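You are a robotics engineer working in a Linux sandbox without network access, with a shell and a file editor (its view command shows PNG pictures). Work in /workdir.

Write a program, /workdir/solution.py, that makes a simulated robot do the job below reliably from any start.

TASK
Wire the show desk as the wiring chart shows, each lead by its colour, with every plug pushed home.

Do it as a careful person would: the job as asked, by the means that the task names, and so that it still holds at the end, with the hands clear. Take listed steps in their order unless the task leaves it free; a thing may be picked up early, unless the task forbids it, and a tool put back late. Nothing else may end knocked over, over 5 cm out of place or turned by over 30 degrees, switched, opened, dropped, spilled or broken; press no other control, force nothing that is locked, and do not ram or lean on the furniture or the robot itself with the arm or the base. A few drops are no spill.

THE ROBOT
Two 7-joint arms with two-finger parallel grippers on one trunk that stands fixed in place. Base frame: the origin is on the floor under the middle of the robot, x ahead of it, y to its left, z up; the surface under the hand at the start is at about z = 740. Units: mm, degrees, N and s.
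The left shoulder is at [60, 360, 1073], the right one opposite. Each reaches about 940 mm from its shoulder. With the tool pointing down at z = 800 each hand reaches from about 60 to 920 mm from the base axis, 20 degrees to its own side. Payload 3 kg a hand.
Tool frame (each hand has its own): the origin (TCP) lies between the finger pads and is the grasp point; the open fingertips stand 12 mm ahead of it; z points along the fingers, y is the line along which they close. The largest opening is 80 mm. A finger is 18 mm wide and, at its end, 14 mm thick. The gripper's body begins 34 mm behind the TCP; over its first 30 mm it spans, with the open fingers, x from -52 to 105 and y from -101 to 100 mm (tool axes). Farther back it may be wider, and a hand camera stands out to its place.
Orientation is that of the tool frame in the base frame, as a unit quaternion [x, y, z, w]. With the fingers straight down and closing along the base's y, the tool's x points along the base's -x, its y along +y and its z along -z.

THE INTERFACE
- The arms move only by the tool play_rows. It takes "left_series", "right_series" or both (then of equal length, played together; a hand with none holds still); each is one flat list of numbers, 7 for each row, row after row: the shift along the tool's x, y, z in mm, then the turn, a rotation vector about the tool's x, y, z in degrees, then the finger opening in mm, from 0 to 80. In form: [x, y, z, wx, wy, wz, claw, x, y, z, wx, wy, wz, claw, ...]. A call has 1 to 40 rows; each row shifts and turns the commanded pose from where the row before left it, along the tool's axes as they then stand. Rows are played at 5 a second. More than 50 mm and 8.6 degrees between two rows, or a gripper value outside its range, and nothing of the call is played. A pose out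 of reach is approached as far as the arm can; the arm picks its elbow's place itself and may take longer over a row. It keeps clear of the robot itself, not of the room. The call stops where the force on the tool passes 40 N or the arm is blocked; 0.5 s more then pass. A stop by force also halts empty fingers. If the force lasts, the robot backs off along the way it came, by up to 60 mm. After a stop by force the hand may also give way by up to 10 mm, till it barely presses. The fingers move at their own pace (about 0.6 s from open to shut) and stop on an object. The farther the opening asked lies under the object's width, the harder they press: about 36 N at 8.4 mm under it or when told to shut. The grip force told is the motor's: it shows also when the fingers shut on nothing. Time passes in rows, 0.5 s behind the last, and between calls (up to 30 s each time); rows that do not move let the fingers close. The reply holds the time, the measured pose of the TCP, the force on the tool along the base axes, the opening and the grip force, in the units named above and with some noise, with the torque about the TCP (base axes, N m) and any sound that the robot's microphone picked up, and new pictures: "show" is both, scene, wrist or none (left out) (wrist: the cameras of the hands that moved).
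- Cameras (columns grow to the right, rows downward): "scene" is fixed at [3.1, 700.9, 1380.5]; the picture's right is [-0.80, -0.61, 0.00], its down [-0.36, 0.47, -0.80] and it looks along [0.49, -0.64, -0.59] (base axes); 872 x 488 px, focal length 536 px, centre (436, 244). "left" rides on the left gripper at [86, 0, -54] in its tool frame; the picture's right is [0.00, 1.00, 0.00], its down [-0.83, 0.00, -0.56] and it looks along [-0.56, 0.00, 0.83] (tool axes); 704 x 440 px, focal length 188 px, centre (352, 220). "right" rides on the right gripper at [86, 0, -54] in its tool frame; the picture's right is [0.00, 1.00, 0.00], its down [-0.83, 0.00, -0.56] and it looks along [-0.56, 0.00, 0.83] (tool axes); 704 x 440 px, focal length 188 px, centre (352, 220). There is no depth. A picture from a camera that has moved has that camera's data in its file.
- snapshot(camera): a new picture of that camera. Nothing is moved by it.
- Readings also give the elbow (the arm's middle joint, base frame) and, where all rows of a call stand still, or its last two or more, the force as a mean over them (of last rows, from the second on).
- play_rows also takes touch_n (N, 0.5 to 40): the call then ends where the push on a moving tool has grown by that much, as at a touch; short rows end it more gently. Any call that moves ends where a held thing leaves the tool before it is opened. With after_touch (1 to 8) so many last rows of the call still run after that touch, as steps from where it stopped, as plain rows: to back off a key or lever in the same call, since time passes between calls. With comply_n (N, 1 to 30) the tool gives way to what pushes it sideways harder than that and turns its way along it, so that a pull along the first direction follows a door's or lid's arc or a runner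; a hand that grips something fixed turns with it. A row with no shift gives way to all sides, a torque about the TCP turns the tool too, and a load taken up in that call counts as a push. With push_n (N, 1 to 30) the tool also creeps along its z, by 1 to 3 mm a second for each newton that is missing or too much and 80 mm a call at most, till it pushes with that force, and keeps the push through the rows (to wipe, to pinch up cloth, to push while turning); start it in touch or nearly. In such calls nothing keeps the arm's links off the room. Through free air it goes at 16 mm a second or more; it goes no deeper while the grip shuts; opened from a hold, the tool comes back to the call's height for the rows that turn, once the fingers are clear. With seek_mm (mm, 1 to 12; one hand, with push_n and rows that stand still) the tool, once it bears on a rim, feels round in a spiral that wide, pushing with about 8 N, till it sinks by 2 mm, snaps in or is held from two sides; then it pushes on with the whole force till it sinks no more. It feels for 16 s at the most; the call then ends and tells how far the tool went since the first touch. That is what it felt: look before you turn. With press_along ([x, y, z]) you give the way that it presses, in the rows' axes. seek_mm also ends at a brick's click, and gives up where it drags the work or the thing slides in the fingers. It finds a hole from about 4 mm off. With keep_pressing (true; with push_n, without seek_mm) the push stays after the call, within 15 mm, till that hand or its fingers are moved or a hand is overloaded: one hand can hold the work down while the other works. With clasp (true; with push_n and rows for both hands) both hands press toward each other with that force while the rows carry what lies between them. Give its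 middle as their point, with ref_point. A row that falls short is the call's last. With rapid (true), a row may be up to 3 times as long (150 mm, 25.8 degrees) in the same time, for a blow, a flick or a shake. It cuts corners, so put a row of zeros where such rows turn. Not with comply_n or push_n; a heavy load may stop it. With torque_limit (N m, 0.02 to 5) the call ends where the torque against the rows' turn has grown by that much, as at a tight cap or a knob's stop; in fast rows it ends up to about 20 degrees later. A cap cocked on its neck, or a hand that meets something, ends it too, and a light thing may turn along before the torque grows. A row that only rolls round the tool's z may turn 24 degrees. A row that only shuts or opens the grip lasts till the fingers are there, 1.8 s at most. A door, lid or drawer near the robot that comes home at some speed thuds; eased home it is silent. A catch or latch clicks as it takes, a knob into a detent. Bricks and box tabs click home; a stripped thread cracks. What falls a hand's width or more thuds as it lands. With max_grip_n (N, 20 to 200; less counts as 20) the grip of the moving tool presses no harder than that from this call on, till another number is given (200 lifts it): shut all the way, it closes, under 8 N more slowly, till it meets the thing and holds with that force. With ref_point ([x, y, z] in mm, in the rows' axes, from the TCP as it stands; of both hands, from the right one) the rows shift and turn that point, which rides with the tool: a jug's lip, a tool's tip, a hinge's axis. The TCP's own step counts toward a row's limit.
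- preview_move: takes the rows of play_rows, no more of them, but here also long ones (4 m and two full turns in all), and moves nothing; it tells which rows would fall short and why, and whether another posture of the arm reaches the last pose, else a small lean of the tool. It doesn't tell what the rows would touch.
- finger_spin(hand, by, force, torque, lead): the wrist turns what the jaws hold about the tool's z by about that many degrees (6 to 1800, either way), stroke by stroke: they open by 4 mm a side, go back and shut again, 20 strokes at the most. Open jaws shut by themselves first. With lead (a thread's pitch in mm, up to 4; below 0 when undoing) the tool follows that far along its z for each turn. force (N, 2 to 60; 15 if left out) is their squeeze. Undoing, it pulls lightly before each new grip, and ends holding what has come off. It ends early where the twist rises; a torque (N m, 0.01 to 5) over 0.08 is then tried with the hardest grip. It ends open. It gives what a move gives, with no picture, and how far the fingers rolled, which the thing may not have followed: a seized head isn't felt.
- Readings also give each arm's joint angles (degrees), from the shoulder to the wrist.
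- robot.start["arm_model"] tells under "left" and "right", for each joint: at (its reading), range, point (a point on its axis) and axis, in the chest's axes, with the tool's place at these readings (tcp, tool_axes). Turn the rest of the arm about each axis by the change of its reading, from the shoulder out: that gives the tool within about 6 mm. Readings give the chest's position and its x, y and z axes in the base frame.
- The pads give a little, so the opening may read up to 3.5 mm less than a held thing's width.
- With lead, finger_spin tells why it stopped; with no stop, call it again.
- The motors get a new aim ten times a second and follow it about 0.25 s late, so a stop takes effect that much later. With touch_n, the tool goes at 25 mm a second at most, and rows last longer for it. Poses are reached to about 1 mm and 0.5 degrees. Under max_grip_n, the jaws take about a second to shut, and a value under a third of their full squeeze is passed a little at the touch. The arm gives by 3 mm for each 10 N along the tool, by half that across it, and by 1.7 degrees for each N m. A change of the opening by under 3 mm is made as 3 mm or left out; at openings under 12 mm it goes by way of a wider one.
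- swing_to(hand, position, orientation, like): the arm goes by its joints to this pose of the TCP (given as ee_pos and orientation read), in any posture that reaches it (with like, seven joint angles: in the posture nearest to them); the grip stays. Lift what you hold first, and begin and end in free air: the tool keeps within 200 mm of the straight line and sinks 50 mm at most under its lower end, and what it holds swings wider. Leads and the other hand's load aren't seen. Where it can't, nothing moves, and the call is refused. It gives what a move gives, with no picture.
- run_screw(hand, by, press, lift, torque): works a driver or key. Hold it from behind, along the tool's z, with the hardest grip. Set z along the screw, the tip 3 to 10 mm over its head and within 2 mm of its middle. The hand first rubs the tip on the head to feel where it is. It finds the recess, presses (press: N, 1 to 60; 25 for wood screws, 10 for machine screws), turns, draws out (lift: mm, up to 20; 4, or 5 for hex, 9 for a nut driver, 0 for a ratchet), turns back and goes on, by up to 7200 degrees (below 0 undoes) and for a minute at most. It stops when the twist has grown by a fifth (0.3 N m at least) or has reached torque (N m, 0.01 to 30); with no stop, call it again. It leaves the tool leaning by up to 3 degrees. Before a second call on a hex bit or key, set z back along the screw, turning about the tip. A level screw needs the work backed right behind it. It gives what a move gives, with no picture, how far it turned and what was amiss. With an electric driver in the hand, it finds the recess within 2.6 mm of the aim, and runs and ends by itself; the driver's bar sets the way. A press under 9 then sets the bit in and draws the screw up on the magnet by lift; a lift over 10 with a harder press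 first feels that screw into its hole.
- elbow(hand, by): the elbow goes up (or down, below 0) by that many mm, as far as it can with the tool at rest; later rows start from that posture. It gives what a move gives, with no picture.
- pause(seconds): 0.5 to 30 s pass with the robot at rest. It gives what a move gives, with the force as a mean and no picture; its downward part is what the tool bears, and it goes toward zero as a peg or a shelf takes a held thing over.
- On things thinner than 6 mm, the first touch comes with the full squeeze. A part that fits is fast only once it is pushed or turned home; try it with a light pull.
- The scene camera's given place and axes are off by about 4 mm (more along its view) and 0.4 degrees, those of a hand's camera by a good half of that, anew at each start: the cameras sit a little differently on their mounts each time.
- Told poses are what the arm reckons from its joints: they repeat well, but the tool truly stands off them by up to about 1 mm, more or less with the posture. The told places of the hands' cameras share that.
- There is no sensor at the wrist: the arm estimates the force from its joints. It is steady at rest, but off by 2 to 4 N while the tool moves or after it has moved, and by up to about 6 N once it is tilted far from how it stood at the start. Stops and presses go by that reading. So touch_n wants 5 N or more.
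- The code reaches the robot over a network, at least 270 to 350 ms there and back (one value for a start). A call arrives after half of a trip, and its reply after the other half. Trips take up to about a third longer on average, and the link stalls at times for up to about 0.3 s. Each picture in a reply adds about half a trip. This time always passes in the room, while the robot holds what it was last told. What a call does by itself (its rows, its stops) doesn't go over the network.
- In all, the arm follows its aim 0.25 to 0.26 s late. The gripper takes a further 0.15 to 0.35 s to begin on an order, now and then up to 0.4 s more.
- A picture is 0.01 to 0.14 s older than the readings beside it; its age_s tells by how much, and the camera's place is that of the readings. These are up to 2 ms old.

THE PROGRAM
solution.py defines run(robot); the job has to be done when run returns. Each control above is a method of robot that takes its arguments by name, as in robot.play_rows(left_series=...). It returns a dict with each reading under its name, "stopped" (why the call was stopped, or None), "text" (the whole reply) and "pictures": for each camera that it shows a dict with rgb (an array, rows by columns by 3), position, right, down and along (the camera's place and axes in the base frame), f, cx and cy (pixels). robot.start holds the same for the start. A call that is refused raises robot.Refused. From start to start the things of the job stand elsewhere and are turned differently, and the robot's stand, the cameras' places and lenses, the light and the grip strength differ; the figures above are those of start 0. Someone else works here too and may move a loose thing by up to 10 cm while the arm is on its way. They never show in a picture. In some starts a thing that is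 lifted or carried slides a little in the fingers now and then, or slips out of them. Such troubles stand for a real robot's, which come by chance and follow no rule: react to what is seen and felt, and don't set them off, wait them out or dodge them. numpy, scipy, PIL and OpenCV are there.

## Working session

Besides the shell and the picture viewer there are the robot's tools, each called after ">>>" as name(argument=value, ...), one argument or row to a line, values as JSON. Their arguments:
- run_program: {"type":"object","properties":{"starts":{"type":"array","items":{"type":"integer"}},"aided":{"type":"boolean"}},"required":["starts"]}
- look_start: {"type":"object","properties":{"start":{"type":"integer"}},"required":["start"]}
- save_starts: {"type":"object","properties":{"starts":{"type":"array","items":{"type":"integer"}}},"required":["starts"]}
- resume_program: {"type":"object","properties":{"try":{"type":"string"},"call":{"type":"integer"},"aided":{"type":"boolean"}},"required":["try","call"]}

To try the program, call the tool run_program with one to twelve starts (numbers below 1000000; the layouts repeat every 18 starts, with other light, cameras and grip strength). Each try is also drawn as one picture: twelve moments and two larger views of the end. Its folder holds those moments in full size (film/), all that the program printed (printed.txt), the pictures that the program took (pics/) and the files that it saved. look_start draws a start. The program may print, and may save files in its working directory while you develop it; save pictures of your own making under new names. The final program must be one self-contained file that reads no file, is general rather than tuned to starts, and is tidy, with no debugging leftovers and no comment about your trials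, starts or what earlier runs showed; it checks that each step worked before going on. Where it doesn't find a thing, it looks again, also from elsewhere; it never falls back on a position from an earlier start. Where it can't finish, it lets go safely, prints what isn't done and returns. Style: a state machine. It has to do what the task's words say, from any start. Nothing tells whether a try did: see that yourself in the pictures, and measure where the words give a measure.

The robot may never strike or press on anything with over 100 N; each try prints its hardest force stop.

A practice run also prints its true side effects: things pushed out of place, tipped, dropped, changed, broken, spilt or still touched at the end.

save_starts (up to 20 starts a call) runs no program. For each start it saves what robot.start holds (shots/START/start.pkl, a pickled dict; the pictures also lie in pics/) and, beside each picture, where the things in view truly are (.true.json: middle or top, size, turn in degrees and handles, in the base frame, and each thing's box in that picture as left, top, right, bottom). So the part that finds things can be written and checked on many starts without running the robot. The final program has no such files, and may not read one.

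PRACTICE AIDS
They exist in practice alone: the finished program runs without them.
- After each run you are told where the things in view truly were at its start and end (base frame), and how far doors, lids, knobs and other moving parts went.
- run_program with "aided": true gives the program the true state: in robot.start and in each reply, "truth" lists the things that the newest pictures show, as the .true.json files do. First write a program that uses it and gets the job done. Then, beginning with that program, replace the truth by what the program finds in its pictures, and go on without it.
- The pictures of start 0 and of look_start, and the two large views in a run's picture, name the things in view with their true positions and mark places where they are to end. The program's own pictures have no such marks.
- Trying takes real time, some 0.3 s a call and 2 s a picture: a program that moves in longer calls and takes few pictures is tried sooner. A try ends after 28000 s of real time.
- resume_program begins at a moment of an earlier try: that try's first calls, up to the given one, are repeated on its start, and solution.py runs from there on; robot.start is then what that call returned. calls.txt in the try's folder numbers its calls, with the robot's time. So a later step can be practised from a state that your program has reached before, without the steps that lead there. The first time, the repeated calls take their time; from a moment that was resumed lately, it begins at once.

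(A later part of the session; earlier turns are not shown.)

```bash
cd /workdir && ls && ls runs | tail -15 && cat runs/040_start30000/calls.txt && cat runs/040_start30000/printed.txt && ls runs/040_start30000 runs/040_start30000/pics
```

```text
__pycache__
build.sh
cm.py
dbg_job.py
dbg_log.py
dev.py
exp_elbow.py
exp_fin.py
exp_one.py
exp_roll.py
exp_shed.py
exp_skew.py
exp_tip.py
exp_tip2.py
exp_tip3.py
kin.py
lay.py
layouts.pkl
lg.sh
lg2.sh
lib0.py
mk_resume.py
mont.py
old
ord.sh
picks.py
pics
runs
shots
solution.py
src
start0
summ.sh
sv.py
t1.py
t10.py
t11.py
t12.py
t2.py
t3.py
t4.py
t5.py
t6.py
t7.py
t8.py
t9.py
t_alarm.py
t_bias.py
t_blk.py
t_cases.py
t_cross.py
t_drag.py
t_elb.py
t_end.py
t_hook.py
t_lay.py
t_legs.py
t_legs2.py
t_legs3.py
t_m.py
t_plan.py
t_reg.py
t_seat.py
t_seat2.py
t_swing.py
t_tl.py
t_tr.py
t_tugs.py
t_tugs2.py
t_tugs3.py
util.py
v
039_start159
039_start160
039_start161
040_start10009
040_start1008
040_start2001
040_start20013
040_start30000
040_start3010
040_start4002
040_start5012
040_start6004
040_start7015
040_start8015
040_start9014
1 2.8 s swing_to
2 6.0 s swing_to
3 7.3 s play_rows
4 9.3 s swing_to
5 10.6 s play_rows
6 13.3 s swing_to
7 15.9 s swing_to
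8 17.2 s play_rows
9 21.1 s swing_to
10 22.4 s play_rows
11 25.3 s swing_to
The chart could not be read.
Not done: no lead is plugged in.
runs/040_start30000:
calls.txt
film
film.png
pics
printed.txt
solution.py

runs/040_start30000/pics:
000_left.json
000_left.png
000_right.json
000_right.png
000_scene.json
000_scene.png
004_left.json
004_left.png
006_left.json
006_left.png
010_right.json
010_right.png
013_right.json
013_right.png
```

```bash
cd /workdir && wc -l src/*.py && cat src/a_base.py src/b_view.py src/c_desk.py
```

```text
  135 src/a_base.py
  123 src/b_view.py
  139 src/c_desk.py
  164 src/d_plug.py
  171 src/e_cords.py
  189 src/f_grasp.py
  159 src/g_order.py
  136 src/m_arm.py
  372 src/p_job.py
 1588 total
"""Wire the show desk as its chart shows.

The program finds the row of devices, reads the chart and measures the sockets.  Then it looks
over the leads, chooses the next plug so that no cord comes to lie on one that is still loose, and
pushes it home, till the pictures show every plug in its socket.

Lengths are in mm and angles in degrees.  Poses are in the desk frame: its origin lies on the table
at the middle of the devices' fronts, with x into the panels, y to the left and z up.
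"""
import itertools
from dataclasses import dataclass, field
from functools import cached_property

import cv2
import numpy as np
from scipy import ndimage
from scipy.optimize import least_squares
from scipy.spatial.transform import Rotation
from scipy.special import expit

TABLE_HEIGHT = 740.0
DEVICE_HEIGHT, SOCKET_HEIGHT = 60.0, 32.0
MIXER_PORTS, DEVICE_PORTS = 8, 6

BODY, BOOT = 28.0, 10.0             # lengths of a plug's body and of its strain relief
CORD_RADIUS, CORD_LENGTH = 2.2, 400.0


@dataclass(frozen=True)
class Kind:
    """A lead's colour (hue; None for black) and the shape of its plugs."""
    hue: float
    width: float
    height: float
    tip: float
    round: bool

    @property
    def topples(self):
        """Whether such a plug readily rolls onto its edge when it is dragged."""
        return not self.round and self.height > 0.8 * self.width


KINDS = {
    'yellow': Kind(46.0, 21.0, 12.0, 9.0, False),
    'green': Kind(135.0, 16.0, 14.0, 13.0, False),
    'red': Kind(2.0, 15.0, 15.0, 30.0, True),
    'orange': Kind(25.0, 17.0, 11.0, 9.0, False),
    'black': Kind(None, 13.0, 13.0, 10.0, True),
    'blue': Kind(218.0, 21.0, 12.0, 9.0, False),
}
COLOURS = list(KINDS)
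NOTHING = np.zeros((0, 3))          # no points


# ---------------------------------------------------------------------------------- geometry

def heading(yaw):
    yaw = np.radians(yaw)
    return np.stack([np.cos(yaw), np.sin(yaw), np.zeros_like(yaw)], axis=-1)


def bearing(vector):
    return np.degrees(np.arctan2(vector[1], vector[0]))


def wrap(angle, period=360.0):
    return (angle + period / 2) % period - period / 2


def box(xs, ys, zs):
    """All points with these x, y and z values."""
    return np.stack(np.meshgrid(xs, ys, zs, indexing='ij'), axis=-1).reshape(-1, 3).astype(float)


def outside(x, y, back, front, half_width):
    """How far points lie outside a rectangle along the x axis; below 0 within it."""
    along, across = np.maximum(back - x, x - front), np.abs(y) - half_width
    return np.hypot(np.maximum(along, 0), np.maximum(across, 0)) + np.minimum(np.maximum(along, across), 0)


@dataclass(eq=False)
class Pose:
    """A place and the axes that go with it."""
    p: np.ndarray
    R: np.ndarray

    def out(self, points):
        return np.asarray(points, float) @ self.R.T + self.p

    def into(self, points):
        return (np.asarray(points, float) - self.p) @ self.R

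    def __matmul__(self, other):
        return Pose(self.out(other.p), self.R @ other.R)

    def inverse(self):
        return Pose(-self.p @ self.R, self.R.T)

    def shifted(self, shift):
        return Pose(self.p + shift, self.R)

    def at_height(self, z):
        return Pose(np.array([self.p[0], self.p[1], z]), self.R)

    def nudged(self, change):
        """Shifted by change[:3] and turned by change[3:], both along its own axes."""
        change = np.asarray(change, float)
        return self @ Pose(change[:3], Rotation.from_rotvec(change[3:], degrees=True).as_matrix())

    @property
    def yaw(self):
        return bearing(self.R[:, 0])

    @property
    def pitch(self):
        """How far the x axis points upward."""
        return np.degrees(np.arcsin(np.clip(self.R[2, 0], -1, 1)))


def level(x, y, z, yaw=0.0):
    """The upright pose at this place that faces along yaw."""
    c, s, _ = heading(yaw)
    return Pose(np.array([x, y, z], float), np.array([[c, -s, 0.0], [s, c, 0.0], [0.0, 0.0, 1.0]]))


def tool_at(x, y, z, yaw=0.0, tilt=0.0):
    """Fingers down, camera behind them, facing along yaw; tilt swings the fingers forward."""
    c, s, _ = heading(tilt)
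    return level(x, y, z, yaw) @ Pose(np.zeros(3), np.array([[-c, 0.0, s], [0.0, 1.0, 0.0], [-s, 0.0, -c]]))


def facing(tool):
    return bearing(tool.R[:, 1]) - 90.0


# ---------------------------------------------------------------------------------- pictures

HUE_BANDS = {                       # lowest hue, highest hue, least chroma against the grey level
    'yellow': (36, 66, 0.30), 'green': (75, 170, 0.15), 'red': (-20, 13, 0.25),
    'orange': (13, 36, 0.40), 'blue': (195, 245, 0.22),
}


def pixel_values(image, pixels, beyond=0.0):
    """The image's values at these (column, row) places, between pixels too."""
    if image.ndim == 3:
        return np.stack([pixel_values(image[..., k], pixels, beyond) for k in range(3)], axis=-1)
    return ndimage.map_coordinates(image, [pixels[..., 1], pixels[..., 0]], np.float32, 1, cval=beyond)


def disc(size):
    return cv2.getStructuringElement(cv2.MORPH_ELLIPSE, (size, size))


class Paint:
    """Which pixels of a picture have which lead's colour, once its greys are made neutral."""

    def __init__(self, rgb, usable, span):
        """span: a width in pixels that no black thing of interest fills."""
        grey = rgb.mean(axis=2)
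        plain = usable & (grey > 0.8 * np.median(grey[usable])) & (np.ptp(rgb, axis=2) < 0.3 * grey)
        white = np.median(rgb[plain if plain.sum() > 200 else usable], axis=0)
        self.rgb = cv2.GaussianBlur((rgb / np.maximum(white, 1)).astype(np.float32), (0, 0), 0.6)
        self.grey = self.rgb.mean(axis=2)
        hue = cv2.cvtColor(self.rgb, cv2.COLOR_RGB2HSV)[..., 0]
        spread = np.ptp(self.rgb, axis=2)
        chroma = spread / np.clip(self.grey * 1.4, 0.5, 1.0)
        self.masks = {colour: ((hue - low) % 360 < high - low) & (chroma > least) & usable
                      for colour, (low, high, least) in HUE_BANDS.items()}
        self.hued = np.any(list(self.masks.values()), axis=0)
        ground = cv2.morphologyEx(np.minimum(self.grey, 1.15), cv2.MORPH_CLOSE, disc(int(span) | 1))
        self.masks['black'] = (self.grey < 0.6 * ground) & (spread < 0.13) & usable & ~self.hued
        self._strengths = {'black': -np.log(self.grey + 0.1) / 0.8}

    def foreign(self, colour):
        return self.hued & ~self.masks[colour]

    def strength(self, colour):
        """An image that is about 1 on this colour and 0 on the greys around it."""
        if colour not in self._strengths:
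            mix = np.cos(np.radians(KINDS[colour].hue - np.array([0, 120, 240])))
            tint = self.rgb @ mix.astype(np.float32) / np.sqrt(self.grey + 0.05)
            tint[self.foreign(colour)] = 0
            own = self.masks[colour]
            self._strengths[colour] = np.clip(tint / (np.median(tint[own]) if own.any() else 1.0), -0.2, 1.0)
        return self._strengths[colour]


class View:
    """A hand camera's picture, with the camera's pose corrected for the error of its mount."""

    def __init__(self, picture, frame, tool, gap, mount):
        self.rgb = np.asarray(picture['rgb'])[..., :3].astype(np.float32)
        self.grey = self.rgb.mean(axis=2)
        u, _, v = np.linalg.svd(np.column_stack([picture[k] for k in ('right', 'down', 'along')]))
        self.told = frame.inverse() @ Pose(np.asarray(picture['position'], float), u @ v)
        self.camera = self.told.nudged(mount)
        self.f = float(picture['f'])
        self.centre = np.array([picture['cx'], picture['cy']]) - 0.5
        self.tool, self.gap = tool, gap
        self.open = self._past_gripper()

    @cached_property
    def paint(self):
        return Paint(self.rgb, self.open, np.clip(45 * self.f / self.camera.p[2], 25, 75))

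    def project(self, points, camera=None):
        q = (camera or self.camera).into(points)
        return self.centre + self.f * q[..., :2] / np.maximum(q[..., 2:], 1e-3)

    def on_panel(self, pixel):
        """The point of the devices' fronts that shows at this pixel."""
        ray = self.camera.R @ [*(pixel - self.centre) / self.f, 1.0]
        return self.camera.p - ray * self.camera.p[0] / ray[0]

    def sample(self, image, points, beyond=0.0):
        return pixel_values(image, self.project(points), beyond)

    def sees(self, points):
        return self.sample(self.open, points) > 0.99

    def outline(self, points):
        """The convex outline of these points in the picture."""
        return cv2.convexHull(self.project(points).astype(np.float32))[:, 0]

    def stencil(self, *solids):
        """The pixels that these convex solids cover."""
        mask = np.zeros(self.grey.shape, np.uint8)
        for solid in solids:
            corners = np.clip(self.outline(solid), -4000, 4000)
            cv2.fillConvexPoly(mask, np.round(corners * 16).astype(np.int32), 1, shift=4)
        return mask.astype(bool)

    def _past_gripper(self):
        solids = [box([-25, 25], [-110, 110], [-60, -32])]
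        for side in (-1, 1):
            inner = self.gap / 2 - 3
            pad = box([-12, 12], side * (inner + np.array([0, 20])), [-13, 15])
            root = box([-14, 14], side * (inner + np.array([6, 36])), [-40, -24])
            solids += [pad, np.vstack([pad[pad[:, 2] < 0], root])]
        return ~self.stencil(*(self.tool.out(solid) for solid in solids))


def colour_share(views, colour, points, covered=0.0):
    """For each point, the share of the views that show this colour there.

    Another lead's colour, which may lie over it, counts as the share covered.
    """
    own = seen = 0.0
    for view in views:
        pixels = view.project(points)
        own = own + pixel_values(view.paint.masks[colour], pixels)
        if covered:
            own = own + covered * pixel_values(view.paint.foreign(colour), pixels)
        seen = seen + pixel_values(view.open, pixels)
    return own / np.maximum(seen, 1.0)


# ---------------------------------------------------------------------------------- the devices

def find_row(views):
    """The desk frame, from the long edge between the devices' dark tops and their light fronts.

    None where no such edge shows.
    """
    along, depth = np.arange(-600.0, 601.0, 4.0), np.arange(330.0, 900.0, 2.0)
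    grid = np.stack(np.broadcast_arrays(depth[:, None], along, DEVICE_HEIGHT), axis=-1)
    logs = [np.where(view.open, np.log(view.grey + 8), np.nan) for view in views]
    best = (0.0, None, None, None)
    for yaw in np.arange(-30.0, 30.1, 1.0):
        points = level(0, 0, 0, yaw).out(grid)
        edge = np.zeros(grid.shape[:2])
        for view, log in zip(views, logs):
            light = view.sample(log, points, np.nan)
            front = np.roll(light, 2, axis=0)
            top = np.maximum(np.roll(light, -2, axis=0), np.roll(light, -4, axis=0))
            edge = np.maximum(edge, np.clip(np.nan_to_num(front - top) / 0.6, 0, 1) ** 2)
        score = edge[5:-5].sum(axis=1)
        k = int(score.argmax()) + 5
        if score.max() > best[0]:
            best = (score.max(), yaw, depth[k], edge[k - 2:k + 3].max(axis=0))
    score, yaw, front, edge = best
    if score < 70:
        return None
    runs, _ = ndimage.label(ndimage.binary_closing(ndimage.binary_opening(edge > 0.3, [1] * 4), [1] * 25))
    span = along[runs == np.bincount(runs[runs > 0]).argmax()]
    return level(0, 0, 0, yaw) @ level(front, (span[0] + span[-1]) / 2, 0)


def socket_marks(view):
    """The pixels at the middles of the dark sockets that this view shows on the light panels."""
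    cell = 0.5
    along = view.camera.p[1] + np.arange(230.0, -230.0, -cell)
    height = SOCKET_HEIGHT + np.arange(24.0, -24.0, -cell)
    points = np.stack(np.broadcast_arrays(0.0, along, height[:, None]), axis=-1)
    light = cv2.GaussianBlur(view.sample(view.grey, points), (0, 0), 1.0)
    seen = view.sees(points)
    panel = np.minimum(*(cv2.morphologyEx(light, cv2.MORPH_CLOSE, np.ones(size, np.uint8))
                         for size in ((29, 41), (1, 45))))
    dark = 1 - light / np.maximum(panel, 1)
    blobs, _ = ndimage.label(ndimage.binary_opening(dark > 0.25, disc(7)))
    marks = []
    for k, (rows, cols) in enumerate(ndimage.find_objects(blobs), 1):
        blob = blobs == k
        tall, wide = (rows.stop - rows.start) * cell, (cols.stop - cols.start) * cell
        if not (4 <= tall <= 14 and 5 <= wide <= 20 and blob[rows, cols].mean() > 0.65):
            continue
        near = ndimage.binary_dilation(blob, iterations=4)
        ring = ndimage.binary_dilation(near, iterations=5) & ~near
        if not seen[ring].all() or np.percentile(light[ring], 5) < 0.72 * np.median(light[ring]):
            continue
        weight = np.clip(dark / np.median(dark[blob]) - 0.25, 0, 0.5) * near
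        middle = np.tensordot(weight, points, 2) / weight.sum()
        if abs(middle[2] - SOCKET_HEIGHT) < 13:
            marks.append(view.project(middle))
    return marks


def measure_sockets(views):
    """Fits one camera's mount error and the line of sockets to views from several sides.

    Returns the mount error, the corrected desk frame and the sockets' y from left to right, or None.
    """
    mount = np.zeros(6)
    for _ in range(2):
        marks = []
        for view in views:
            view.camera = view.told.nudged(mount)
            marks += [(view.on_panel(pixel)[1], view, pixel) for pixel in socket_marks(view)]
        marks.sort(key=lambda mark: -mark[0])
        cuts = np.flatnonzero(np.diff([mark[0] for mark in marks]) < -14) + 1
        groups = [[marks[k] for k in group] for group in np.split(np.arange(len(marks)), cuts) if len(group) >= 2]
        if len(groups) < 5:
            return None

        def errors(x):
            cameras = {view: view.told.nudged(x[:6]) for view in views}
            points = level(x[6], 0, 0, x[7]).out(box([0], x[8:], [SOCKET_HEIGHT]))
            misses = [(view.project(point, cameras[view]) - pixel) / 0.4
                      for point, group in zip(points, groups) for _, view, pixel in group]
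            return np.concatenate([*misses, x[:3] / 5.0, x[3:6] / 0.3])

        first = [*mount, 0.0, 0.0, *(np.median([mark[0] for mark in group]) for group in groups)]
        fit = least_squares(errors, first, loss='soft_l1')
        mount = fit.x[:6]
    if np.median(np.abs(fit.fun[:-6])) > 2.0:
        return None
    return mount, level(fit.x[6], 0, 0, fit.x[7]), fit.x[8:]


def read_chart(view):
    """For each colour, the number of its port on the mixer and on the devices, from the left.

    None unless the whole chart shows.
    """
    along, rise = np.arange(340.0, -340.0, -1.0), np.arange(340.0, 0.0, -1.0)[:, None]
    easel = np.stack(np.broadcast_arrays(110 + 0.5 * rise, along, DEVICE_HEIGHT + 0.87 * rise), axis=-1)
    paint = Paint(view.sample(view.rgb, easel), view.sees(easel), 41)
    ends = []
    for colour in HUE_BANDS:
        parts, _ = ndimage.label(paint.masks[colour])
        strokes = []
        for k, (rows, _) in enumerate(ndimage.find_objects(parts), 1):
            part, tall = parts == k, rows.stop - rows.start
            if tall > 40 and part.sum() < 20 * tall:
                strokes.append([(np.flatnonzero(part[row]).mean(), row) for row in (rows.start, rows.stop - 1)])
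        ends += sorted(strokes, key=lambda stroke: stroke[0][1] - stroke[1][1])[:1]
    if len(ends) < 3:
        return None
    upper, lower = np.transpose(ends, (1, 0, 2))
    mixer, devices = read_ports(paint, upper, 1, MIXER_PORTS), read_ports(paint, lower, -1, DEVICE_PORTS)
    return mixer and devices and {colour: (mixer[colour], devices[colour]) for colour in COLOURS}


def read_ports(paint, ends, inward, count):
    """The number of the port at which each colour's line ends, along one row of the chart's ports."""
    ink = paint.rgb.min(axis=2)
    slope = np.median([(a[1] - b[1]) / (a[0] - b[0] + 1e-6) for a, b in itertools.combinations(ends, 2)])
    cols = np.arange(ink.shape[1], dtype=float)
    rows = slope * cols + np.median(ends[:, 1] - slope * ends[:, 0])
    light = np.min([pixel_values(ink, np.column_stack([cols, rows - inward * d])) for d in (0, 2)], axis=0)
    left, right = int(ends[:, 0].min()), int(ends[:, 0].max())
    runs, _ = ndimage.label(light < 0.6 * np.median(light[left:right + 1]))
    width = np.median(np.bincount(runs)[runs[ends[:, 0].astype(int)]])
    ports = [(run.start + run.stop) // 2 for run, in ndimage.find_objects(runs)
             if 0.7 * width < run.stop - run.start < 1.4 * width and left - 8 * width < run.start < right + 8 * width]
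    found = []
    for number, col in enumerate(ports):
        first, last = sorted(int(rows[col] + inward * width * d) for d in (0.65, 1.1))
        stub = np.s_[first:last + 1, max(col - 5, 0):col + 6]
        share = {colour: paint.masks[colour][stub].mean() for colour in COLOURS}
        colour = max(share, key=share.get)
        if share[colour] > 0.2:
            found.append((colour, number))
    return dict(found) if len(ports) == count and len(found) == len(dict(found)) == len(COLOURS) else None
```

View /workdir/runs/040_start30000/film.png

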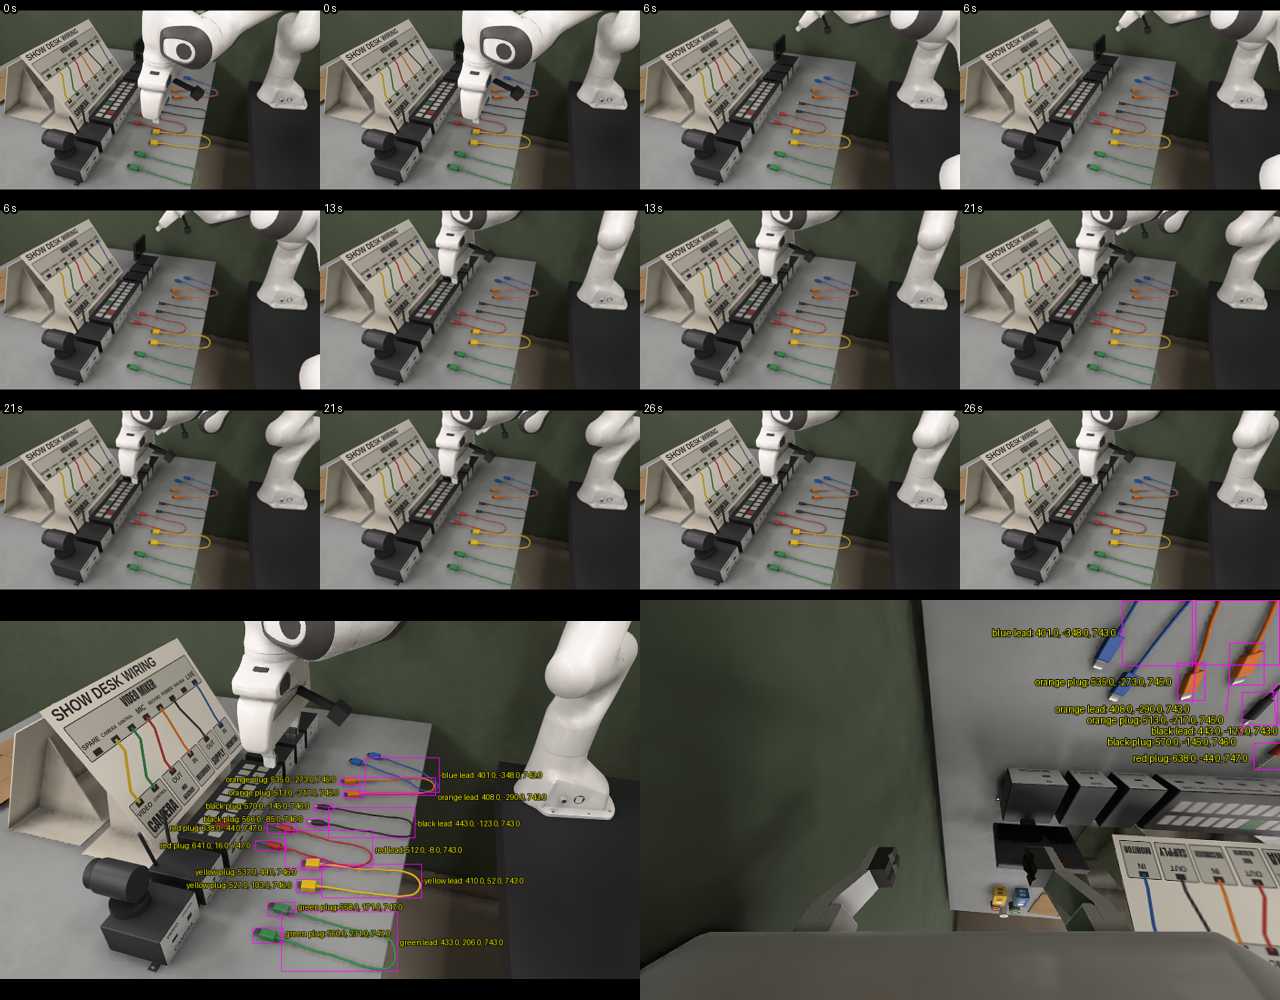

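```bash
cd /workdir && cat src/m_arm.py src/p_job.py dev.py build.sh
```

```text
# ---------------------------------------------------------------------------------- the arms

SHOULDER = np.array([60.0, 360.0, 1073.0])      # the left one, in the base frame
HOVER_Z, CARRY_Z, TRAVEL_Z, SURVEY_Z, TURN_Z = 63.0, 75.0, 140.0, 160.0, 200.0      # heights of the TCP
GIVE = 0.3                                      # mm for each N on the tool
UPRIGHT = [0.0, 0.0, 0.0, 130.0, 0.0, 60.0, 0.0]    # joint angles with the elbow over the shoulder


class Arm:
    """One arm: its last reading, the pose it was last told, and moves to poses in its frame."""

    def __init__(self, robot, name):
        self.robot, self.name = robot, name
        self.side = 1 if name == 'left' else -1
        self.frame = level(0, 0, TABLE_HEIGHT)      # the desk frame as this arm reckons it
        self.mount = np.zeros(6)                    # the error of its camera's mount
        self._note(robot.start)
        self.aim, self.grip = self.pose, min(self.gap, 80.0)

    def _note(self, reply):
        self.reply = reply
        self.pose = self.frame.inverse() @ Pose(np.array(reply[self.name + '_ee_pos'], float),
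                                                Rotation.from_quat(reply[self.name + '_orientation']).as_matrix())
        self.gap = float(reply[self.name + '_finger_gap'])

    def _arrive(self, reply, end):
        """Notes the reply to a move that was to lead to the pose end; True if nothing stopped it."""
        self._note(reply)
        shift, angle = self.off_by(end)
        self.aim = self.pose if reply['stopped'] or shift > 2.5 or angle > 1.0 else end
        return not reply['stopped']

    def shift_frame(self, origin):
        """Takes this pose as the origin of the desk frame from now on."""
        self.frame = self.frame @ origin
        self.pose, self.aim = origin.inverse() @ self.pose, origin.inverse() @ self.aim

    def off_by(self, pose):
        """How far the tool stands from this pose, in mm and in degrees."""
        return (np.linalg.norm(pose.p - self.pose.p),
                np.degrees(Rotation.from_matrix(pose.R.T @ self.pose.R).magnitude()))

    def corrected(self, pose):
        """The aim that brings the tool to this nearby pose, given how far it stands off its aim now."""
        return pose.shifted(self.aim.p - self.pose.p)

    def reaches(self, tool):
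        """Whether the arm can go down to this pose and up again without folding or twisting too far."""
        x, y, z = (self.frame @ tool.at_height(CARRY_Z)).out([0, 0, -207]) - SHOULDER * [1, self.side, 1]
        outward = self.side * wrap(facing(tool))
        return np.hypot(np.hypot(x, y) - 88, z) > 225 and -165 < outward < 115 + 0.5 * self.side * bearing([x, y])

    def play(self, rows, end, **options):
        """Plays rows that lead to the pose end; True if nothing stopped them."""
        series = {self.name + '_series': [float(x) for row in rows for x in row]}
        return self._arrive(self.robot.play_rows(**series, **options), end)

    def swing(self, pose):
        """Goes through free air; a wide turn, on which the hand sinks, is made high up and off the devices."""
        if abs(wrap(facing(pose) - facing(self.aim))) > 60:
            start, goal = (Pose(np.array([min(end.p[0], -110), end.p[1], max(end.p[2], TURN_Z)]), end.R)
                           for end in (self.aim, pose))
            self.rise(TRAVEL_Z)
            if not (self.move(start) and self.by_joints(goal)):
                return False
        return self.by_joints(pose)

    def by_joints(self, pose):
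        """Goes to this pose by the joints, since straight moves let the elbow drift aside."""
        goal = self.frame @ pose
        try:
            reply = self.robot.swing_to(hand=self.name, position=goal.p.tolist(), like=UPRIGHT,
                                        orientation=Rotation.from_matrix(goal.R).as_quat().tolist())
        except self.robot.Refused:
            return self.move(pose)
        return self._arrive(reply, pose)

    def move(self, *poses, grip=None, step=40.0, rest=0, look=False, **options):
        """Goes through these poses in straight lines; True if nothing stopped it."""
        self.grip = self.grip if grip is None else float(np.clip(grip, 0, 80))
        rows, ends, here = [], [], self.aim
        for pose in poses:
            spin = Rotation.from_matrix(here.R.T @ pose.R).as_rotvec(degrees=True)
            count = int(np.ceil(max(np.linalg.norm(pose.p - here.p) / step, np.linalg.norm(spin) / 7, 1)))
            shift = (pose.p - here.p) / count
            for _ in range(count):
                change = np.concatenate([shift @ here.R, spin / count])
                here = here.nudged(change)
                rows.append([*change, self.grip])
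                ends.append(here)
        for _ in range(max(rest, int(look))):
            rows.append([0.0] * 6 + [self.grip])
            ends.append(here)
        for first in range(0, len(rows), 40):
            last = min(first + 40, len(rows))
            if look and last == len(rows):
                options['show'] = 'wrist'
            if not self.play(rows[first:last], ends[last - 1], **options):
                return False
        return True

    def feel(self, *poses, force=9.0, **options):
        """Goes slowly through these poses and stops at a touch; True if there was none."""
        return self.move(*poses, step=10.0, touch_n=force, **options)

    def give_way(self):
        """Takes the strain out of the arm, which would else spring forward when it lets go."""
        force = np.array(self.reply[self.name + '_force']) @ self.frame.R
        if np.linalg.norm(force) > 8:
            self.move(self.aim.shifted(GIVE * force))
            self.aim = self.pose

    def view(self):
        """The picture of this hand's camera as it stands now."""
        picture = (self.reply.get('pictures') or {}).get(self.name)
        if picture is None:
            picture = self.robot.snapshot(camera=self.name)['pictures'][self.name]
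        return View(picture, self.frame, self.pose, self.gap, self.mount)

    def look(self, pose):
        """The picture from this pose, with the fingers out of the way."""
        self.swing(pose)
        self.move(pose, grip=80, look=True)
        return self.view()

    def rise(self, z):
        """Goes straight up to at least this height."""
        if self.aim.p[2] < z:
            self.move(self.aim.at_height(z), step=20.0)

    def park(self):
        rest = tool_at(-120.0, 370.0 * self.side, 300.0)
        if self.off_by(rest)[0] > 10:
            self.rise(SURVEY_Z)
            self.swing(rest)

# ---------------------------------------------------------------------------------- the job

MAX_TRIES = 14                      # for each plug


class Job:
    """The state machine: each state is a method that returns the next one, or None at the end."""

    def __init__(self, robot):
        self.robot = robot
        self.arms = [Arm(robot, name) for name in ('left', 'right')]
        self.arm = None             # the arm that is out over the desk
        self.chart = None
        self.ends = []
        self.cords = {}             # what each arm's last survey showed
        self.fresh = set()          # the arms whose survey is newer than the last handling
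        self.searches = 0           # surveys in a row that missed a plug
        self.planner = None
        self.end = self.grasp = None
        self.held = None            # the pose of the held plug in the tool's frame
        self.pushes = 0

    def run(self):
        state = self.find_desk
        while state:
            try:
                state = state()
            except self.robot.Refused as refusal:
                print(f'A move was refused: {refusal}')
                state = {self.finish: None, self.give_up: self.finish}.get(state, self.give_up)
        if not self.ends:
            print('Not done: no lead is plugged in.')
        for end in self.ends:
            if not end.home:
                print(f'Not done: the {end.colour} plug is not home in the {end.name}.')

    def use(self, arm):
        """Makes room for this arm."""
        if arm is not self.arm:
            self.arms[self.arms.index(arm) - 1].park()
            self.arm = arm
        return arm

    # ------------------------------------------------------------------ the desk and its chart

    def find_desk(self):
        row = find_row([arm.view() for arm in self.arms])
        for x in (420.0, 560.0):
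            row = row or find_row([arm.look(tool_at(x, 220.0 * arm.side, 340.0)) for arm in self.arms])
        if row is None:
            print('The devices were not found.')
            return None
        for arm in self.arms:
            arm.shift_frame(row)
        return self.find_chart

    def find_chart(self):
        for x, y, z, tilt in ((-90, 20, 340, 42), (-130, 60, 310, 40), (-130, -20, 380, 30), (-70, -40, 300, 45)):
            self.chart = read_chart(self.use(self.arms[y < 0]).look(tool_at(x, y, z, tilt=tilt)))
            if self.chart:
                return self.find_sockets
        print('The chart could not be read.')
        return self.finish

    def find_sockets(self):
        left, right = self.arms
        views = {left: [], right: []}
        for shift in (0, 25, -25):
            found = {}
            for arm in (left, right):
                self.use(arm).swing(tool_at(-110, 0, 210, tilt=10))
                for y, yaw in ((20, 0), (110, 28), (130, -28), (245, -12), (340, 6), (310, 24)):
                    x, aside, _ = -105 * heading(yaw * arm.side)
                    spot = tool_at(x, arm.side * y + aside + shift, 105, arm.side * yaw, 22)
                    views[arm].append(arm.look(spot))
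                arm.move(tool_at(-100, arm.pose.p[1], SURVEY_Z))
                found[arm] = measure_sockets(views[arm])
            if all(found.values()) and self.assign_sockets({arm: found[arm][2] for arm in found}):
                for arm, (mount, origin, _) in found.items():
                    arm.mount = mount
                    arm.shift_frame(origin)
                return self.survey
        print('The sockets were not found.')
        return self.finish

    def assign_sockets(self, found):
        """Makes the ends from the sockets that each arm saw; False unless they are all there."""
        left, right = self.arms
        ys = [*found[left], *(y for y in found[right] if y < found[left][-1] - 15)]
        if len(ys) != MIXER_PORTS + DEVICE_PORTS:
            return False
        first = int(np.argmin([np.ptp(np.diff(ys[k:k + MIXER_PORTS])) for k in range(DEVICE_PORTS + 1)]))
        mixer, devices = ys[first:first + MIXER_PORTS], ys[:first] + ys[first + MIXER_PORTS:]
        if np.ptp(np.diff(mixer)) > 8:
            return False
        for colour, (on_mixer, on_device) in self.chart.items():
            arm = left if on_device < first else right
            pair = []
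            for name, y in (('mixer', mixer[on_mixer]), ('device', devices[on_device])):
                own = min(found[arm], key=lambda other: abs(other - y))
                pair.append(End(colour, name, arm, own if abs(own - y) < 8 else y))
            pair[0].partner, pair[1].partner = pair[1], pair[0]
            self.ends += pair
        return True

    # ------------------------------------------------------------------ looking and choosing

    def survey(self):
        """Looks over this arm's half of the desk: which plugs are home, and where the rest lie."""
        arm = self.arm
        dx, dy = ((0, 0), (-30, 60), (-15, -60))[self.searches % 3]
        spots = [tool_at(x + dx, (y + dy) * arm.side, SURVEY_Z, tilt=-18)
                 for x, y in ((-45, 70), (-150, 215), (-45, 360))]
        if arm.off_by(spots[0])[0] > arm.off_by(spots[-1])[0]:
            spots.reverse()
        arm.rise(CARRY_Z + 15)
        views = [arm.look(spot) for spot in spots]
        area = Area(arm.side)
        self.cords[arm] = Cords(views, area)
        ends = [end for end in self.ends if end.arm is arm]
        for end in ends:
            self.check_socket(views, end)
        for colour in COLOURS:
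            empty = sorted((end for end in ends if end.colour == colour and not end.plug), key=lambda end: end.y)
            plugs = [plug for plug in find_plugs(views, colour, area) if not self.is_shadow(plug)] if empty else []
            plugs = sorted(plugs[:len(empty)], key=lambda plug: plug.pose.p[1])
            if len(plugs) == 2 and self.cords[arm].crossed(*plugs):
                plugs.reverse()     # else the lead would be twisted, and roll its second plug over
            if 0 < len(plugs) < len(empty):
                empty = [min(empty, key=lambda end: abs(end.y - plugs[0].pose.p[1]))]
            for end, plug in zip(empty, plugs):
                end.plug = plug
        self.cords[arm].drop_shadows([end.plug for end in self.ends if end.plug and end.colour == 'black'])
        if self.searches < 2 and any(not end.plug and end.tries < MAX_TRIES for end in ends):
            self.searches += 1
            return self.survey
        for end in ends:
            if not end.plug and end.partner.plug:
                end.plug = self.cords[arm].far_end(end.partner.plug)
        self.searches = 0
        self.fresh.add(arm)
        return self.choose

    def is_shadow(self, plug):
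        """Whether what looks like a black plug lies where a coloured one leaves no room for it."""
        return plug.colour == 'black' and plug.pose.p[2] < 12 and any(
            over_plug(end.plug, plug.pose.p) < 5
            for end in self.ends if end.plug and end.colour != 'black' and not end.in_socket)

    @staticmethod
    def check_socket(views, end):
        """Notes whether this end's socket has its plug in it, and whether that is home."""
        end.plug = None
        if end.tries:
            plug = fit_plug(views, end.colour, end.seat, IN_SOCKET)
            clear = plug.match > 0.7
            if body_share(views, plug) > 0.5 and (clear or end.home):
                end.plug = plug if clear else Plug(end.colour, end.seat)
        end.home = end.home and end.plug is not None and not (end.plug.match and end.has_shifted())

    def choose(self):
        todo = [end for end in self.ends if not end.home and end.tries < MAX_TRIES]
        stale = [arm for arm in self.arms if arm not in (self.cords if todo else self.fresh)]
        if stale:
            self.use(stale[0])
            return self.survey
        if not todo:
            return self.finish
        self.planner = Planner(self.ends, [end for end in todo if end.plug], self.cords)
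        for end in self.planner.ranking(self.arm):
            if end.arm not in self.fresh:
                self.use(end.arm)
                return self.survey
            grasp = self.planner.grasps[end]
            if (grasp is None or end.missed) and not end.nearly_home:
                grasp = plan_tug(end, self.cords[end.arm], self.planner.solids(end)) or grasp
            if grasp:
                self.use(end.arm)
                self.end, self.grasp = end, grasp
                end.tries += 1
                self.fresh.clear()
                return self.tug if grasp.on_cord else self.pick
        for end in todo:
            end.tries += MAX_TRIES // 3
        self.fresh.clear()
        self.use(todo[0].arm)
        return self.survey

    # ------------------------------------------------------------------ handling

    def hover(self, **options):
        arm, tool = self.arm, self.grasp.tool
        x, y, z = tool.p
        return (arm.swing(tool_at(np.clip(x, -150, -60), y, TRAVEL_Z, facing(tool), -8)) and
                arm.move(tool.at_height(max(HOVER_Z, z + 30)), grip=self.grasp.gap, step=30.0, rest=2, **options))

    def close(self):
        """Feels down to the grasp and shuts the fingers; False if something was in their way."""
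        arm, tool = self.arm, self.grasp.tool
        arm.feel(arm.corrected(tool))
        if arm.pose.p[2] > tool.p[2] + 3.0:
            return False
        return arm.move(grip=0, rest=2)

    def tug(self):
        arm, end = self.arm, self.end
        end.missed, end.tugged = False, np.vstack([end.tugged, self.grasp.tool.p])
        if not (self.hover() and self.close() and 1.0 < arm.gap < 4 * CORD_RADIUS):
            self.open_wide()
            return self.let_go
        start = arm.aim.shifted([0, 0, 7.0])
        if arm.feel(start, *self.grasp.path):
            arm.feel(arm.aim.shifted([0, 0, -5.0]))
        else:
            # A cord that has been drawn taut round the fingers would rise with them.
            back = start.p - arm.pose.p
            arm.feel(arm.aim.shifted(back * 40 / max(np.linalg.norm(back), 40)), force=15.0)
        return self.let_go

    def open_wide(self):
        """Opens the fingers as wide as there is room for, since a cord between them would hang on a pad."""
        arm, solids = self.arm, self.planner.solids(self.end)
        gaps = [gap for gap in (24, 32, 44) if min(finger_room(arm.pose, gap, solids), hand_room(arm.pose, gap)) > 2]
        arm.move(grip=max([arm.gap + 6, CORD_GAP, *gaps]), rest=2)

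    def pick(self):
        arm, end, plug = self.arm, self.end, self.end.plug
        if not self.hover(look=True):
            return self.survey
        seen = fit_plug([arm.view()], plug.colour, plug.pose, UNDER_HAND)
        end.doubted = not end.doubted and (seen.match < 0.5 or np.linalg.norm(seen.pose.p - plug.pose.p) > 3.5)
        if end.doubted:
            return self.survey
        shut = self.close()
        upright, on_edge = (shut and abs(arm.gap + 1.1 - size) < 1.2 for size in (plug.kind.width, plug.kind.height))
        end.missed = not (upright or on_edge)
        if end.missed:
            return self.let_go
        ahead = (plug.pose.p - arm.pose.p) @ heading(plug.pose.yaw)
        fingers = level(*arm.pose.p[:2], plug.pose.p[2], facing(arm.pose))
        self.held = arm.pose.inverse() @ fingers.nudged([ahead, 0, 0, 0, -plug.pose.pitch, 0])
        self.pushes = 0
        if upright and end.in_socket:
            return self.square_up
        arm.move(*self.grasp.path, step=8.0)
        if upright:
            return self.lift
        return self.stretch if end.partner.home and end.stretches < 2 * end.tippings else self.tip_over

    def tip_over(self):
        """Sets a plug that lies on its edge down in the open, and pushes it over with a fingertip."""
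        arm, end = self.arm, self.end
        self.set_down(self.planner.free_spot(end, arm.pose.p))
        end.tippings += 1
        side, reach = (-1) ** end.tippings * heading(facing(arm.aim) + 90), (arm.gap - end.plug.kind.height) / 2
        stroke = ((-2, 6.0), (7, 7.5), (19, 10.0))
        arm.move(*(arm.aim.shifted(side * (reach + y) + [0, 0, z]) for y, z in stroke), step=3.0, touch_n=9.0)
        return self.let_go

    def stretch(self):
        """Lays a plug that its twisted cord holds on its edge far from its partner: drawn out, the cord turns it."""
        end = self.end
        span = CORD_LENGTH - (65, 45, 25, 35)[end.stretches % 4]
        end.stretches += 1
        self.set_down(self.planner.free_spot(end, [-195, end.y, 0], span), touch_n=9.0)
        return self.let_go

    def holding(self):
        return self.arm.gap > KINDS[self.end.colour].height - 4

    def see_held(self):
        """Updates where the plug sits in the fingers; False unless it could go in like that."""
        arm, colour = self.arm, self.end.colour
        view = arm.view()
        pads = [arm.pose.out(box([-PAD - 1, PAD + 1], side * np.array([0, FINGER]) + side * arm.gap / 2, [-11, 13]))
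                for side in (-1, 1)]
        view.open = ~view.stencil(*pads) if colour == 'black' else np.ones_like(view.open)
        plug = fit_plug([view], colour, arm.pose @ self.held, IN_HAND, 8.0)
        clear = plug.match > 0.6
        if clear:
            self.held = arm.pose.inverse() @ plug.pose
        home = self.tool_for(0.0)
        return self.holding() and (clear or not self.pushes) and -5 < -home.pitch < 24 and hand_room(home, arm.gap) > 1

    def tool_for(self, standoff):
        """The tool's pose that holds the plug square before its socket, this far from home."""
        return self.end.seat.shifted([-standoff, 0, 0]) @ self.held.inverse()

    def standoff(self):
        return self.end.seat.p[0] - (self.arm.pose @ self.held).p[0]

    def lift(self):
        arm = self.arm
        arm.move(arm.aim.shifted(-8 * heading(facing(arm.aim))).at_height(CARRY_Z), step=15.0)
        return self.carry if self.holding() else self.let_go

    def carry(self):
        """Takes the plug to before its socket and looks at it there, with the bare table behind it."""
        arm, end, there = self.arm, self.end, True
        if self.planner.under_a_cord(end):
            # Close along the panels that cord slides off behind, where it would else be drawn taut.
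            there = arm.feel(*(tool_at(-55, y, CARRY_Z + 5, tilt=TILT) for y in (arm.aim.p[1], end.y)), force=13.0)
        there = there and arm.move(tool_at(-110, end.y, CARRY_Z + 5, tilt=-25), step=20.0, look=True)
        return self.line_up if there and self.see_held() and self.pushes < 3 else self.lay_down

    def line_up(self):
        arm, tip = self.arm, KINDS[self.end.colour].tip
        before = self.tool_for(tip + 6)
        if not (arm.move(before.at_height(CARRY_Z), step=20.0) and arm.feel(before, force=12.0) and self.holding()):
            return self.lay_down
        arm.move(arm.corrected(self.tool_for(tip + 3)), rest=1)
        return self.push

    def square_up(self):
        """Sets a plug straight that is partly in its socket."""
        self.end.leeway += 0.7
        self.arm.feel(self.arm.corrected(self.tool_for(max(self.standoff(), 0.0) + 0.3)), force=15.0)
        return self.push

    def push(self):
        arm, end, tip = self.arm, self.end, KINDS[self.end.colour].tip
        self.pushes += 1
        end.pushed_to = None
        arm.play([[0.0] * 7] * 10, arm.aim, push_n=30, seek_mm=2 + 2 * self.pushes, press_along=arm.pose.R[0].tolist())
        snapped = 'snap' in arm.reply['text']
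        if self.holding() and self.standoff() < tip - 3:
            # The search may end at the snap, which comes a little before the plug is home.
            arm.feel(arm.aim.shifted([max(self.standoff() + 10, 1), 0, 0]), force=35.0)
            snapped = snapped or 'snap' in arm.reply['text']
        end.home = self.standoff() < (4.0 if snapped else 1.0)
        arm.give_way()
        if end.home or not self.holding():
            return self.let_go
        arm.move(arm.aim.shifted([self.standoff() - tip - 6, 0, 0]), step=8.0)
        return self.lift

    def set_down(self, spot, **options):
        """Lays the held plug on this spot, or as near as it gets, and opens the fingers wide."""
        arm, flat = self.arm, spot @ self.held.inverse()
        arm.rise(CARRY_Z)
        arm.move(tool_at(*flat.p[:2], CARRY_Z, facing(flat), np.clip(-flat.pitch, -5, 16)), step=20.0, **options)
        if self.holding():
            arm.feel(arm.aim.at_height(flat.p[2] + 1.5))
        self.open_wide()

    def lay_down(self):
        if self.holding():
            self.set_down(self.planner.free_spot(self.end, self.arm.pose.p))
        return self.let_go

    def let_go(self):
        arm = self.arm
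        if arm.grip == 0:
            arm.move(grip=max(arm.gap + 6, CORD_GAP), rest=2)
        arm.rise(CARRY_Z + 15)
        return self.survey

    def give_up(self):
        if self.arm and self.arm.grip == 0:
            self.lay_down()
            self.let_go()
        return self.finish

    def finish(self):
        for arm in self.arms:
            arm.park()
        return None


def run(robot):
    Job(robot).run()
import glob,os,pickle,json,sys,time
src=''.join(open(f).read() for f in sorted(glob.glob('/workdir/src/[a-y]_*.py')))
exec(compile(src,'src','exec'))
from PIL import Image
def start_views(s):
    d=pickle.load(open(f'/workdir/shots/{s}/start.pkl','rb'))
    F=level(0,0,740)
    return [View(d['pictures'][h],F,F.inverse()@Pose(np.array(d[h+'_ee_pos']),Rotation.from_quat(d[h+'_orientation']).as_matrix()),d[h+'_finger_gap'],np.zeros(6)) for h in ('left','right')]
CAMR=np.array([[0,1,0],[-0.8275,0,-0.5615],[-0.5615,0,0.8275]]).T
def file_view(png,gap=80,mount=np.zeros(6)):
    d=json.load(open(png[:-4]+'.json')); d['rgb']=np.array(Image.open(png).convert('RGB'))
    R=np.column_stack([d[k] for k in ('right','down','along')])@CAMR.T
    return View(d,Pose(np.array(d['position'])-R@CAMERA_IN_TOOL,R),gap,mount)
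def u8(v): return np.ascontiguousarray(np.clip(v.rgb,0,255).astype(np.uint8))
def poly(im,px,col=(255,0,255),closed=True,s=1):
    cv2.polylines(im,[np.round(((np.clip(px,-3000,3000)+.5)*s-.5)*16).astype(np.int32)],closed,col,1,cv2.LINE_AA,shift=4)
def sheet(ims,out,cols=3,rot=True,scale=1):
    ims=[np.ascontiguousarray(i[::-1,::-1]) if rot else i for i in ims]
    if scale!=1: ims=[cv2.resize(i,None,fx=scale,fy=scale,interpolation=cv2.INTER_AREA if scale<1 else cv2.INTER_CUBIC) for i in ims]
    h=max(i.shape[0] for i in ims);w=max(i.shape[1] for i in ims)
    M=np.zeros((h*((len(ims)+cols-1)//cols),w*min(cols,len(ims)),3),np.uint8)
    for k,i in enumerate(ims): M[(k//cols)*h:(k//cols)*h+i.shape[0],(k%cols)*w:(k%cols)*w+i.shape[1]]=i
    Image.fromarray(M).save(out)
def run_views(run):
    run=f'/workdir/runs/{run}'
    pics=[(f[:-5]+'.png',json.load(open(f))) for f in sorted(glob.glob(run+'/pics/*.json')) if 'true' not in f]
    out=[];k0=0
    for l in open(run+'/views.jsonl'):
        m=json.loads(l)
        c=[k for k,(f,j) in enumerate(pics) if m['hand'] in f and np.allclose(j['position'],m['cam'],atol=.06) and np.allclose(j['along'],m['along'],atol=3e-4)]
        c2=[k for k in c if k>=k0] or c[-1:]
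        if not c2: out.append(m); continue
        k=c2[0]; k0=k+1
        m['png']=pics[k][0]; m['json']=pics[k][1]; out.append(m)
    return out
def mview(m,mount=None):
    d=dict(m['json']); d['rgb']=np.array(Image.open(m['png']).convert('RGB'))
    return View(d,level(*m['frame']),Pose(np.array(m['p']),np.array(m['R'])),m['gap'],np.array(m['mount']) if mount is None else mount)
np.set_printoptions(precision=1,suppress=True,linewidth=200)
def draw_plug(im,v,pl,s=1,col=(255,0,255)):
    for P in (body_points(pl.kind),BOOT_POINTS,tip_points(pl.kind)): poly(im,v.outline(pl.pose.out(P)),col,s=s)
PAL=dict(yellow=(255,255,0),green=(0,200,0),red=(255,0,0),orange=(255,130,0),black=(0,0,0),blue=(0,80,255))
def paint_im(p):
    im=np.full(p.grey.shape+(3,),200,np.uint8)
    for c,m in p.masks.items(): im[m]=PAL[c]
    return im
def true_plug(t):
    c=t['name'].split()[0]; y=t['yaw']+90
    return Plug(c,Pose(np.array(t['centre'])+heading(y)*(t['size'][2]/2-KINDS[c].tip-14),turn('Z',y)))
def ortho(views,area,z=2.2,s=2):
    xs=np.arange(10,-330,-1./s);ys=np.arange(area.ys[-1],area.ys[0],-1./s)
    P=np.stack(np.broadcast_arrays(xs[:,None],ys,z),-1)
    best=np.zeros(P.shape[:2]+(3,),np.float32);bd=np.full(P.shape[:2],1e9)
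    for v in views:
        d=np.hypot(*(P-v.camera.p)[...,:2].transpose(2,0,1))+1e4*~v.sees(P); k=d<bd
        best[k]=v.sample(v.rgb,P)[k]; bd[k]=d[k]
    f=lambda p:np.stack([(ys[0]-np.asarray(p)[...,1])*s,(xs[0]-np.asarray(p)[...,0])*s],-1)
    return np.ascontiguousarray(np.clip(best*1.15,0,255).astype(np.uint8)),f
def cords_im(views,side,s=1.5):
    A=Area(side);C=Cords(views,A);im,f=ortho(views,A,s=s); im2=np.full_like(im,225)
    for c,P in C.points.items():
        for p,q in zip(P,f(P)):
            col=np.array(PAL[c],float); 
            if p[2]>8: col=col*.45+np.array([255,0,255])*.55 if c=='black' else col*.55
            cv2.rectangle(im2,(int(q[0])-1,int(q[1])-1),(int(q[0])+1,int(q[1])+1),col.tolist(),-1)
    return im,im2,C,f
#!/bin/bash
cd /workdir
cat src/[a-y]_*.py > solution.py
if [ "$1" != final ]; then cat dbg_log.py dbg_job.py $2 >> solution.py; fi
python3 -m py_compile solution.py && wc -l solution.py
```

>>> save_starts(
  starts=[30000],
)

```text
shots/30000: start.pkl, pics/000_scene.true.json, pics/000_right.true.json, pics/000_left.true.json
```

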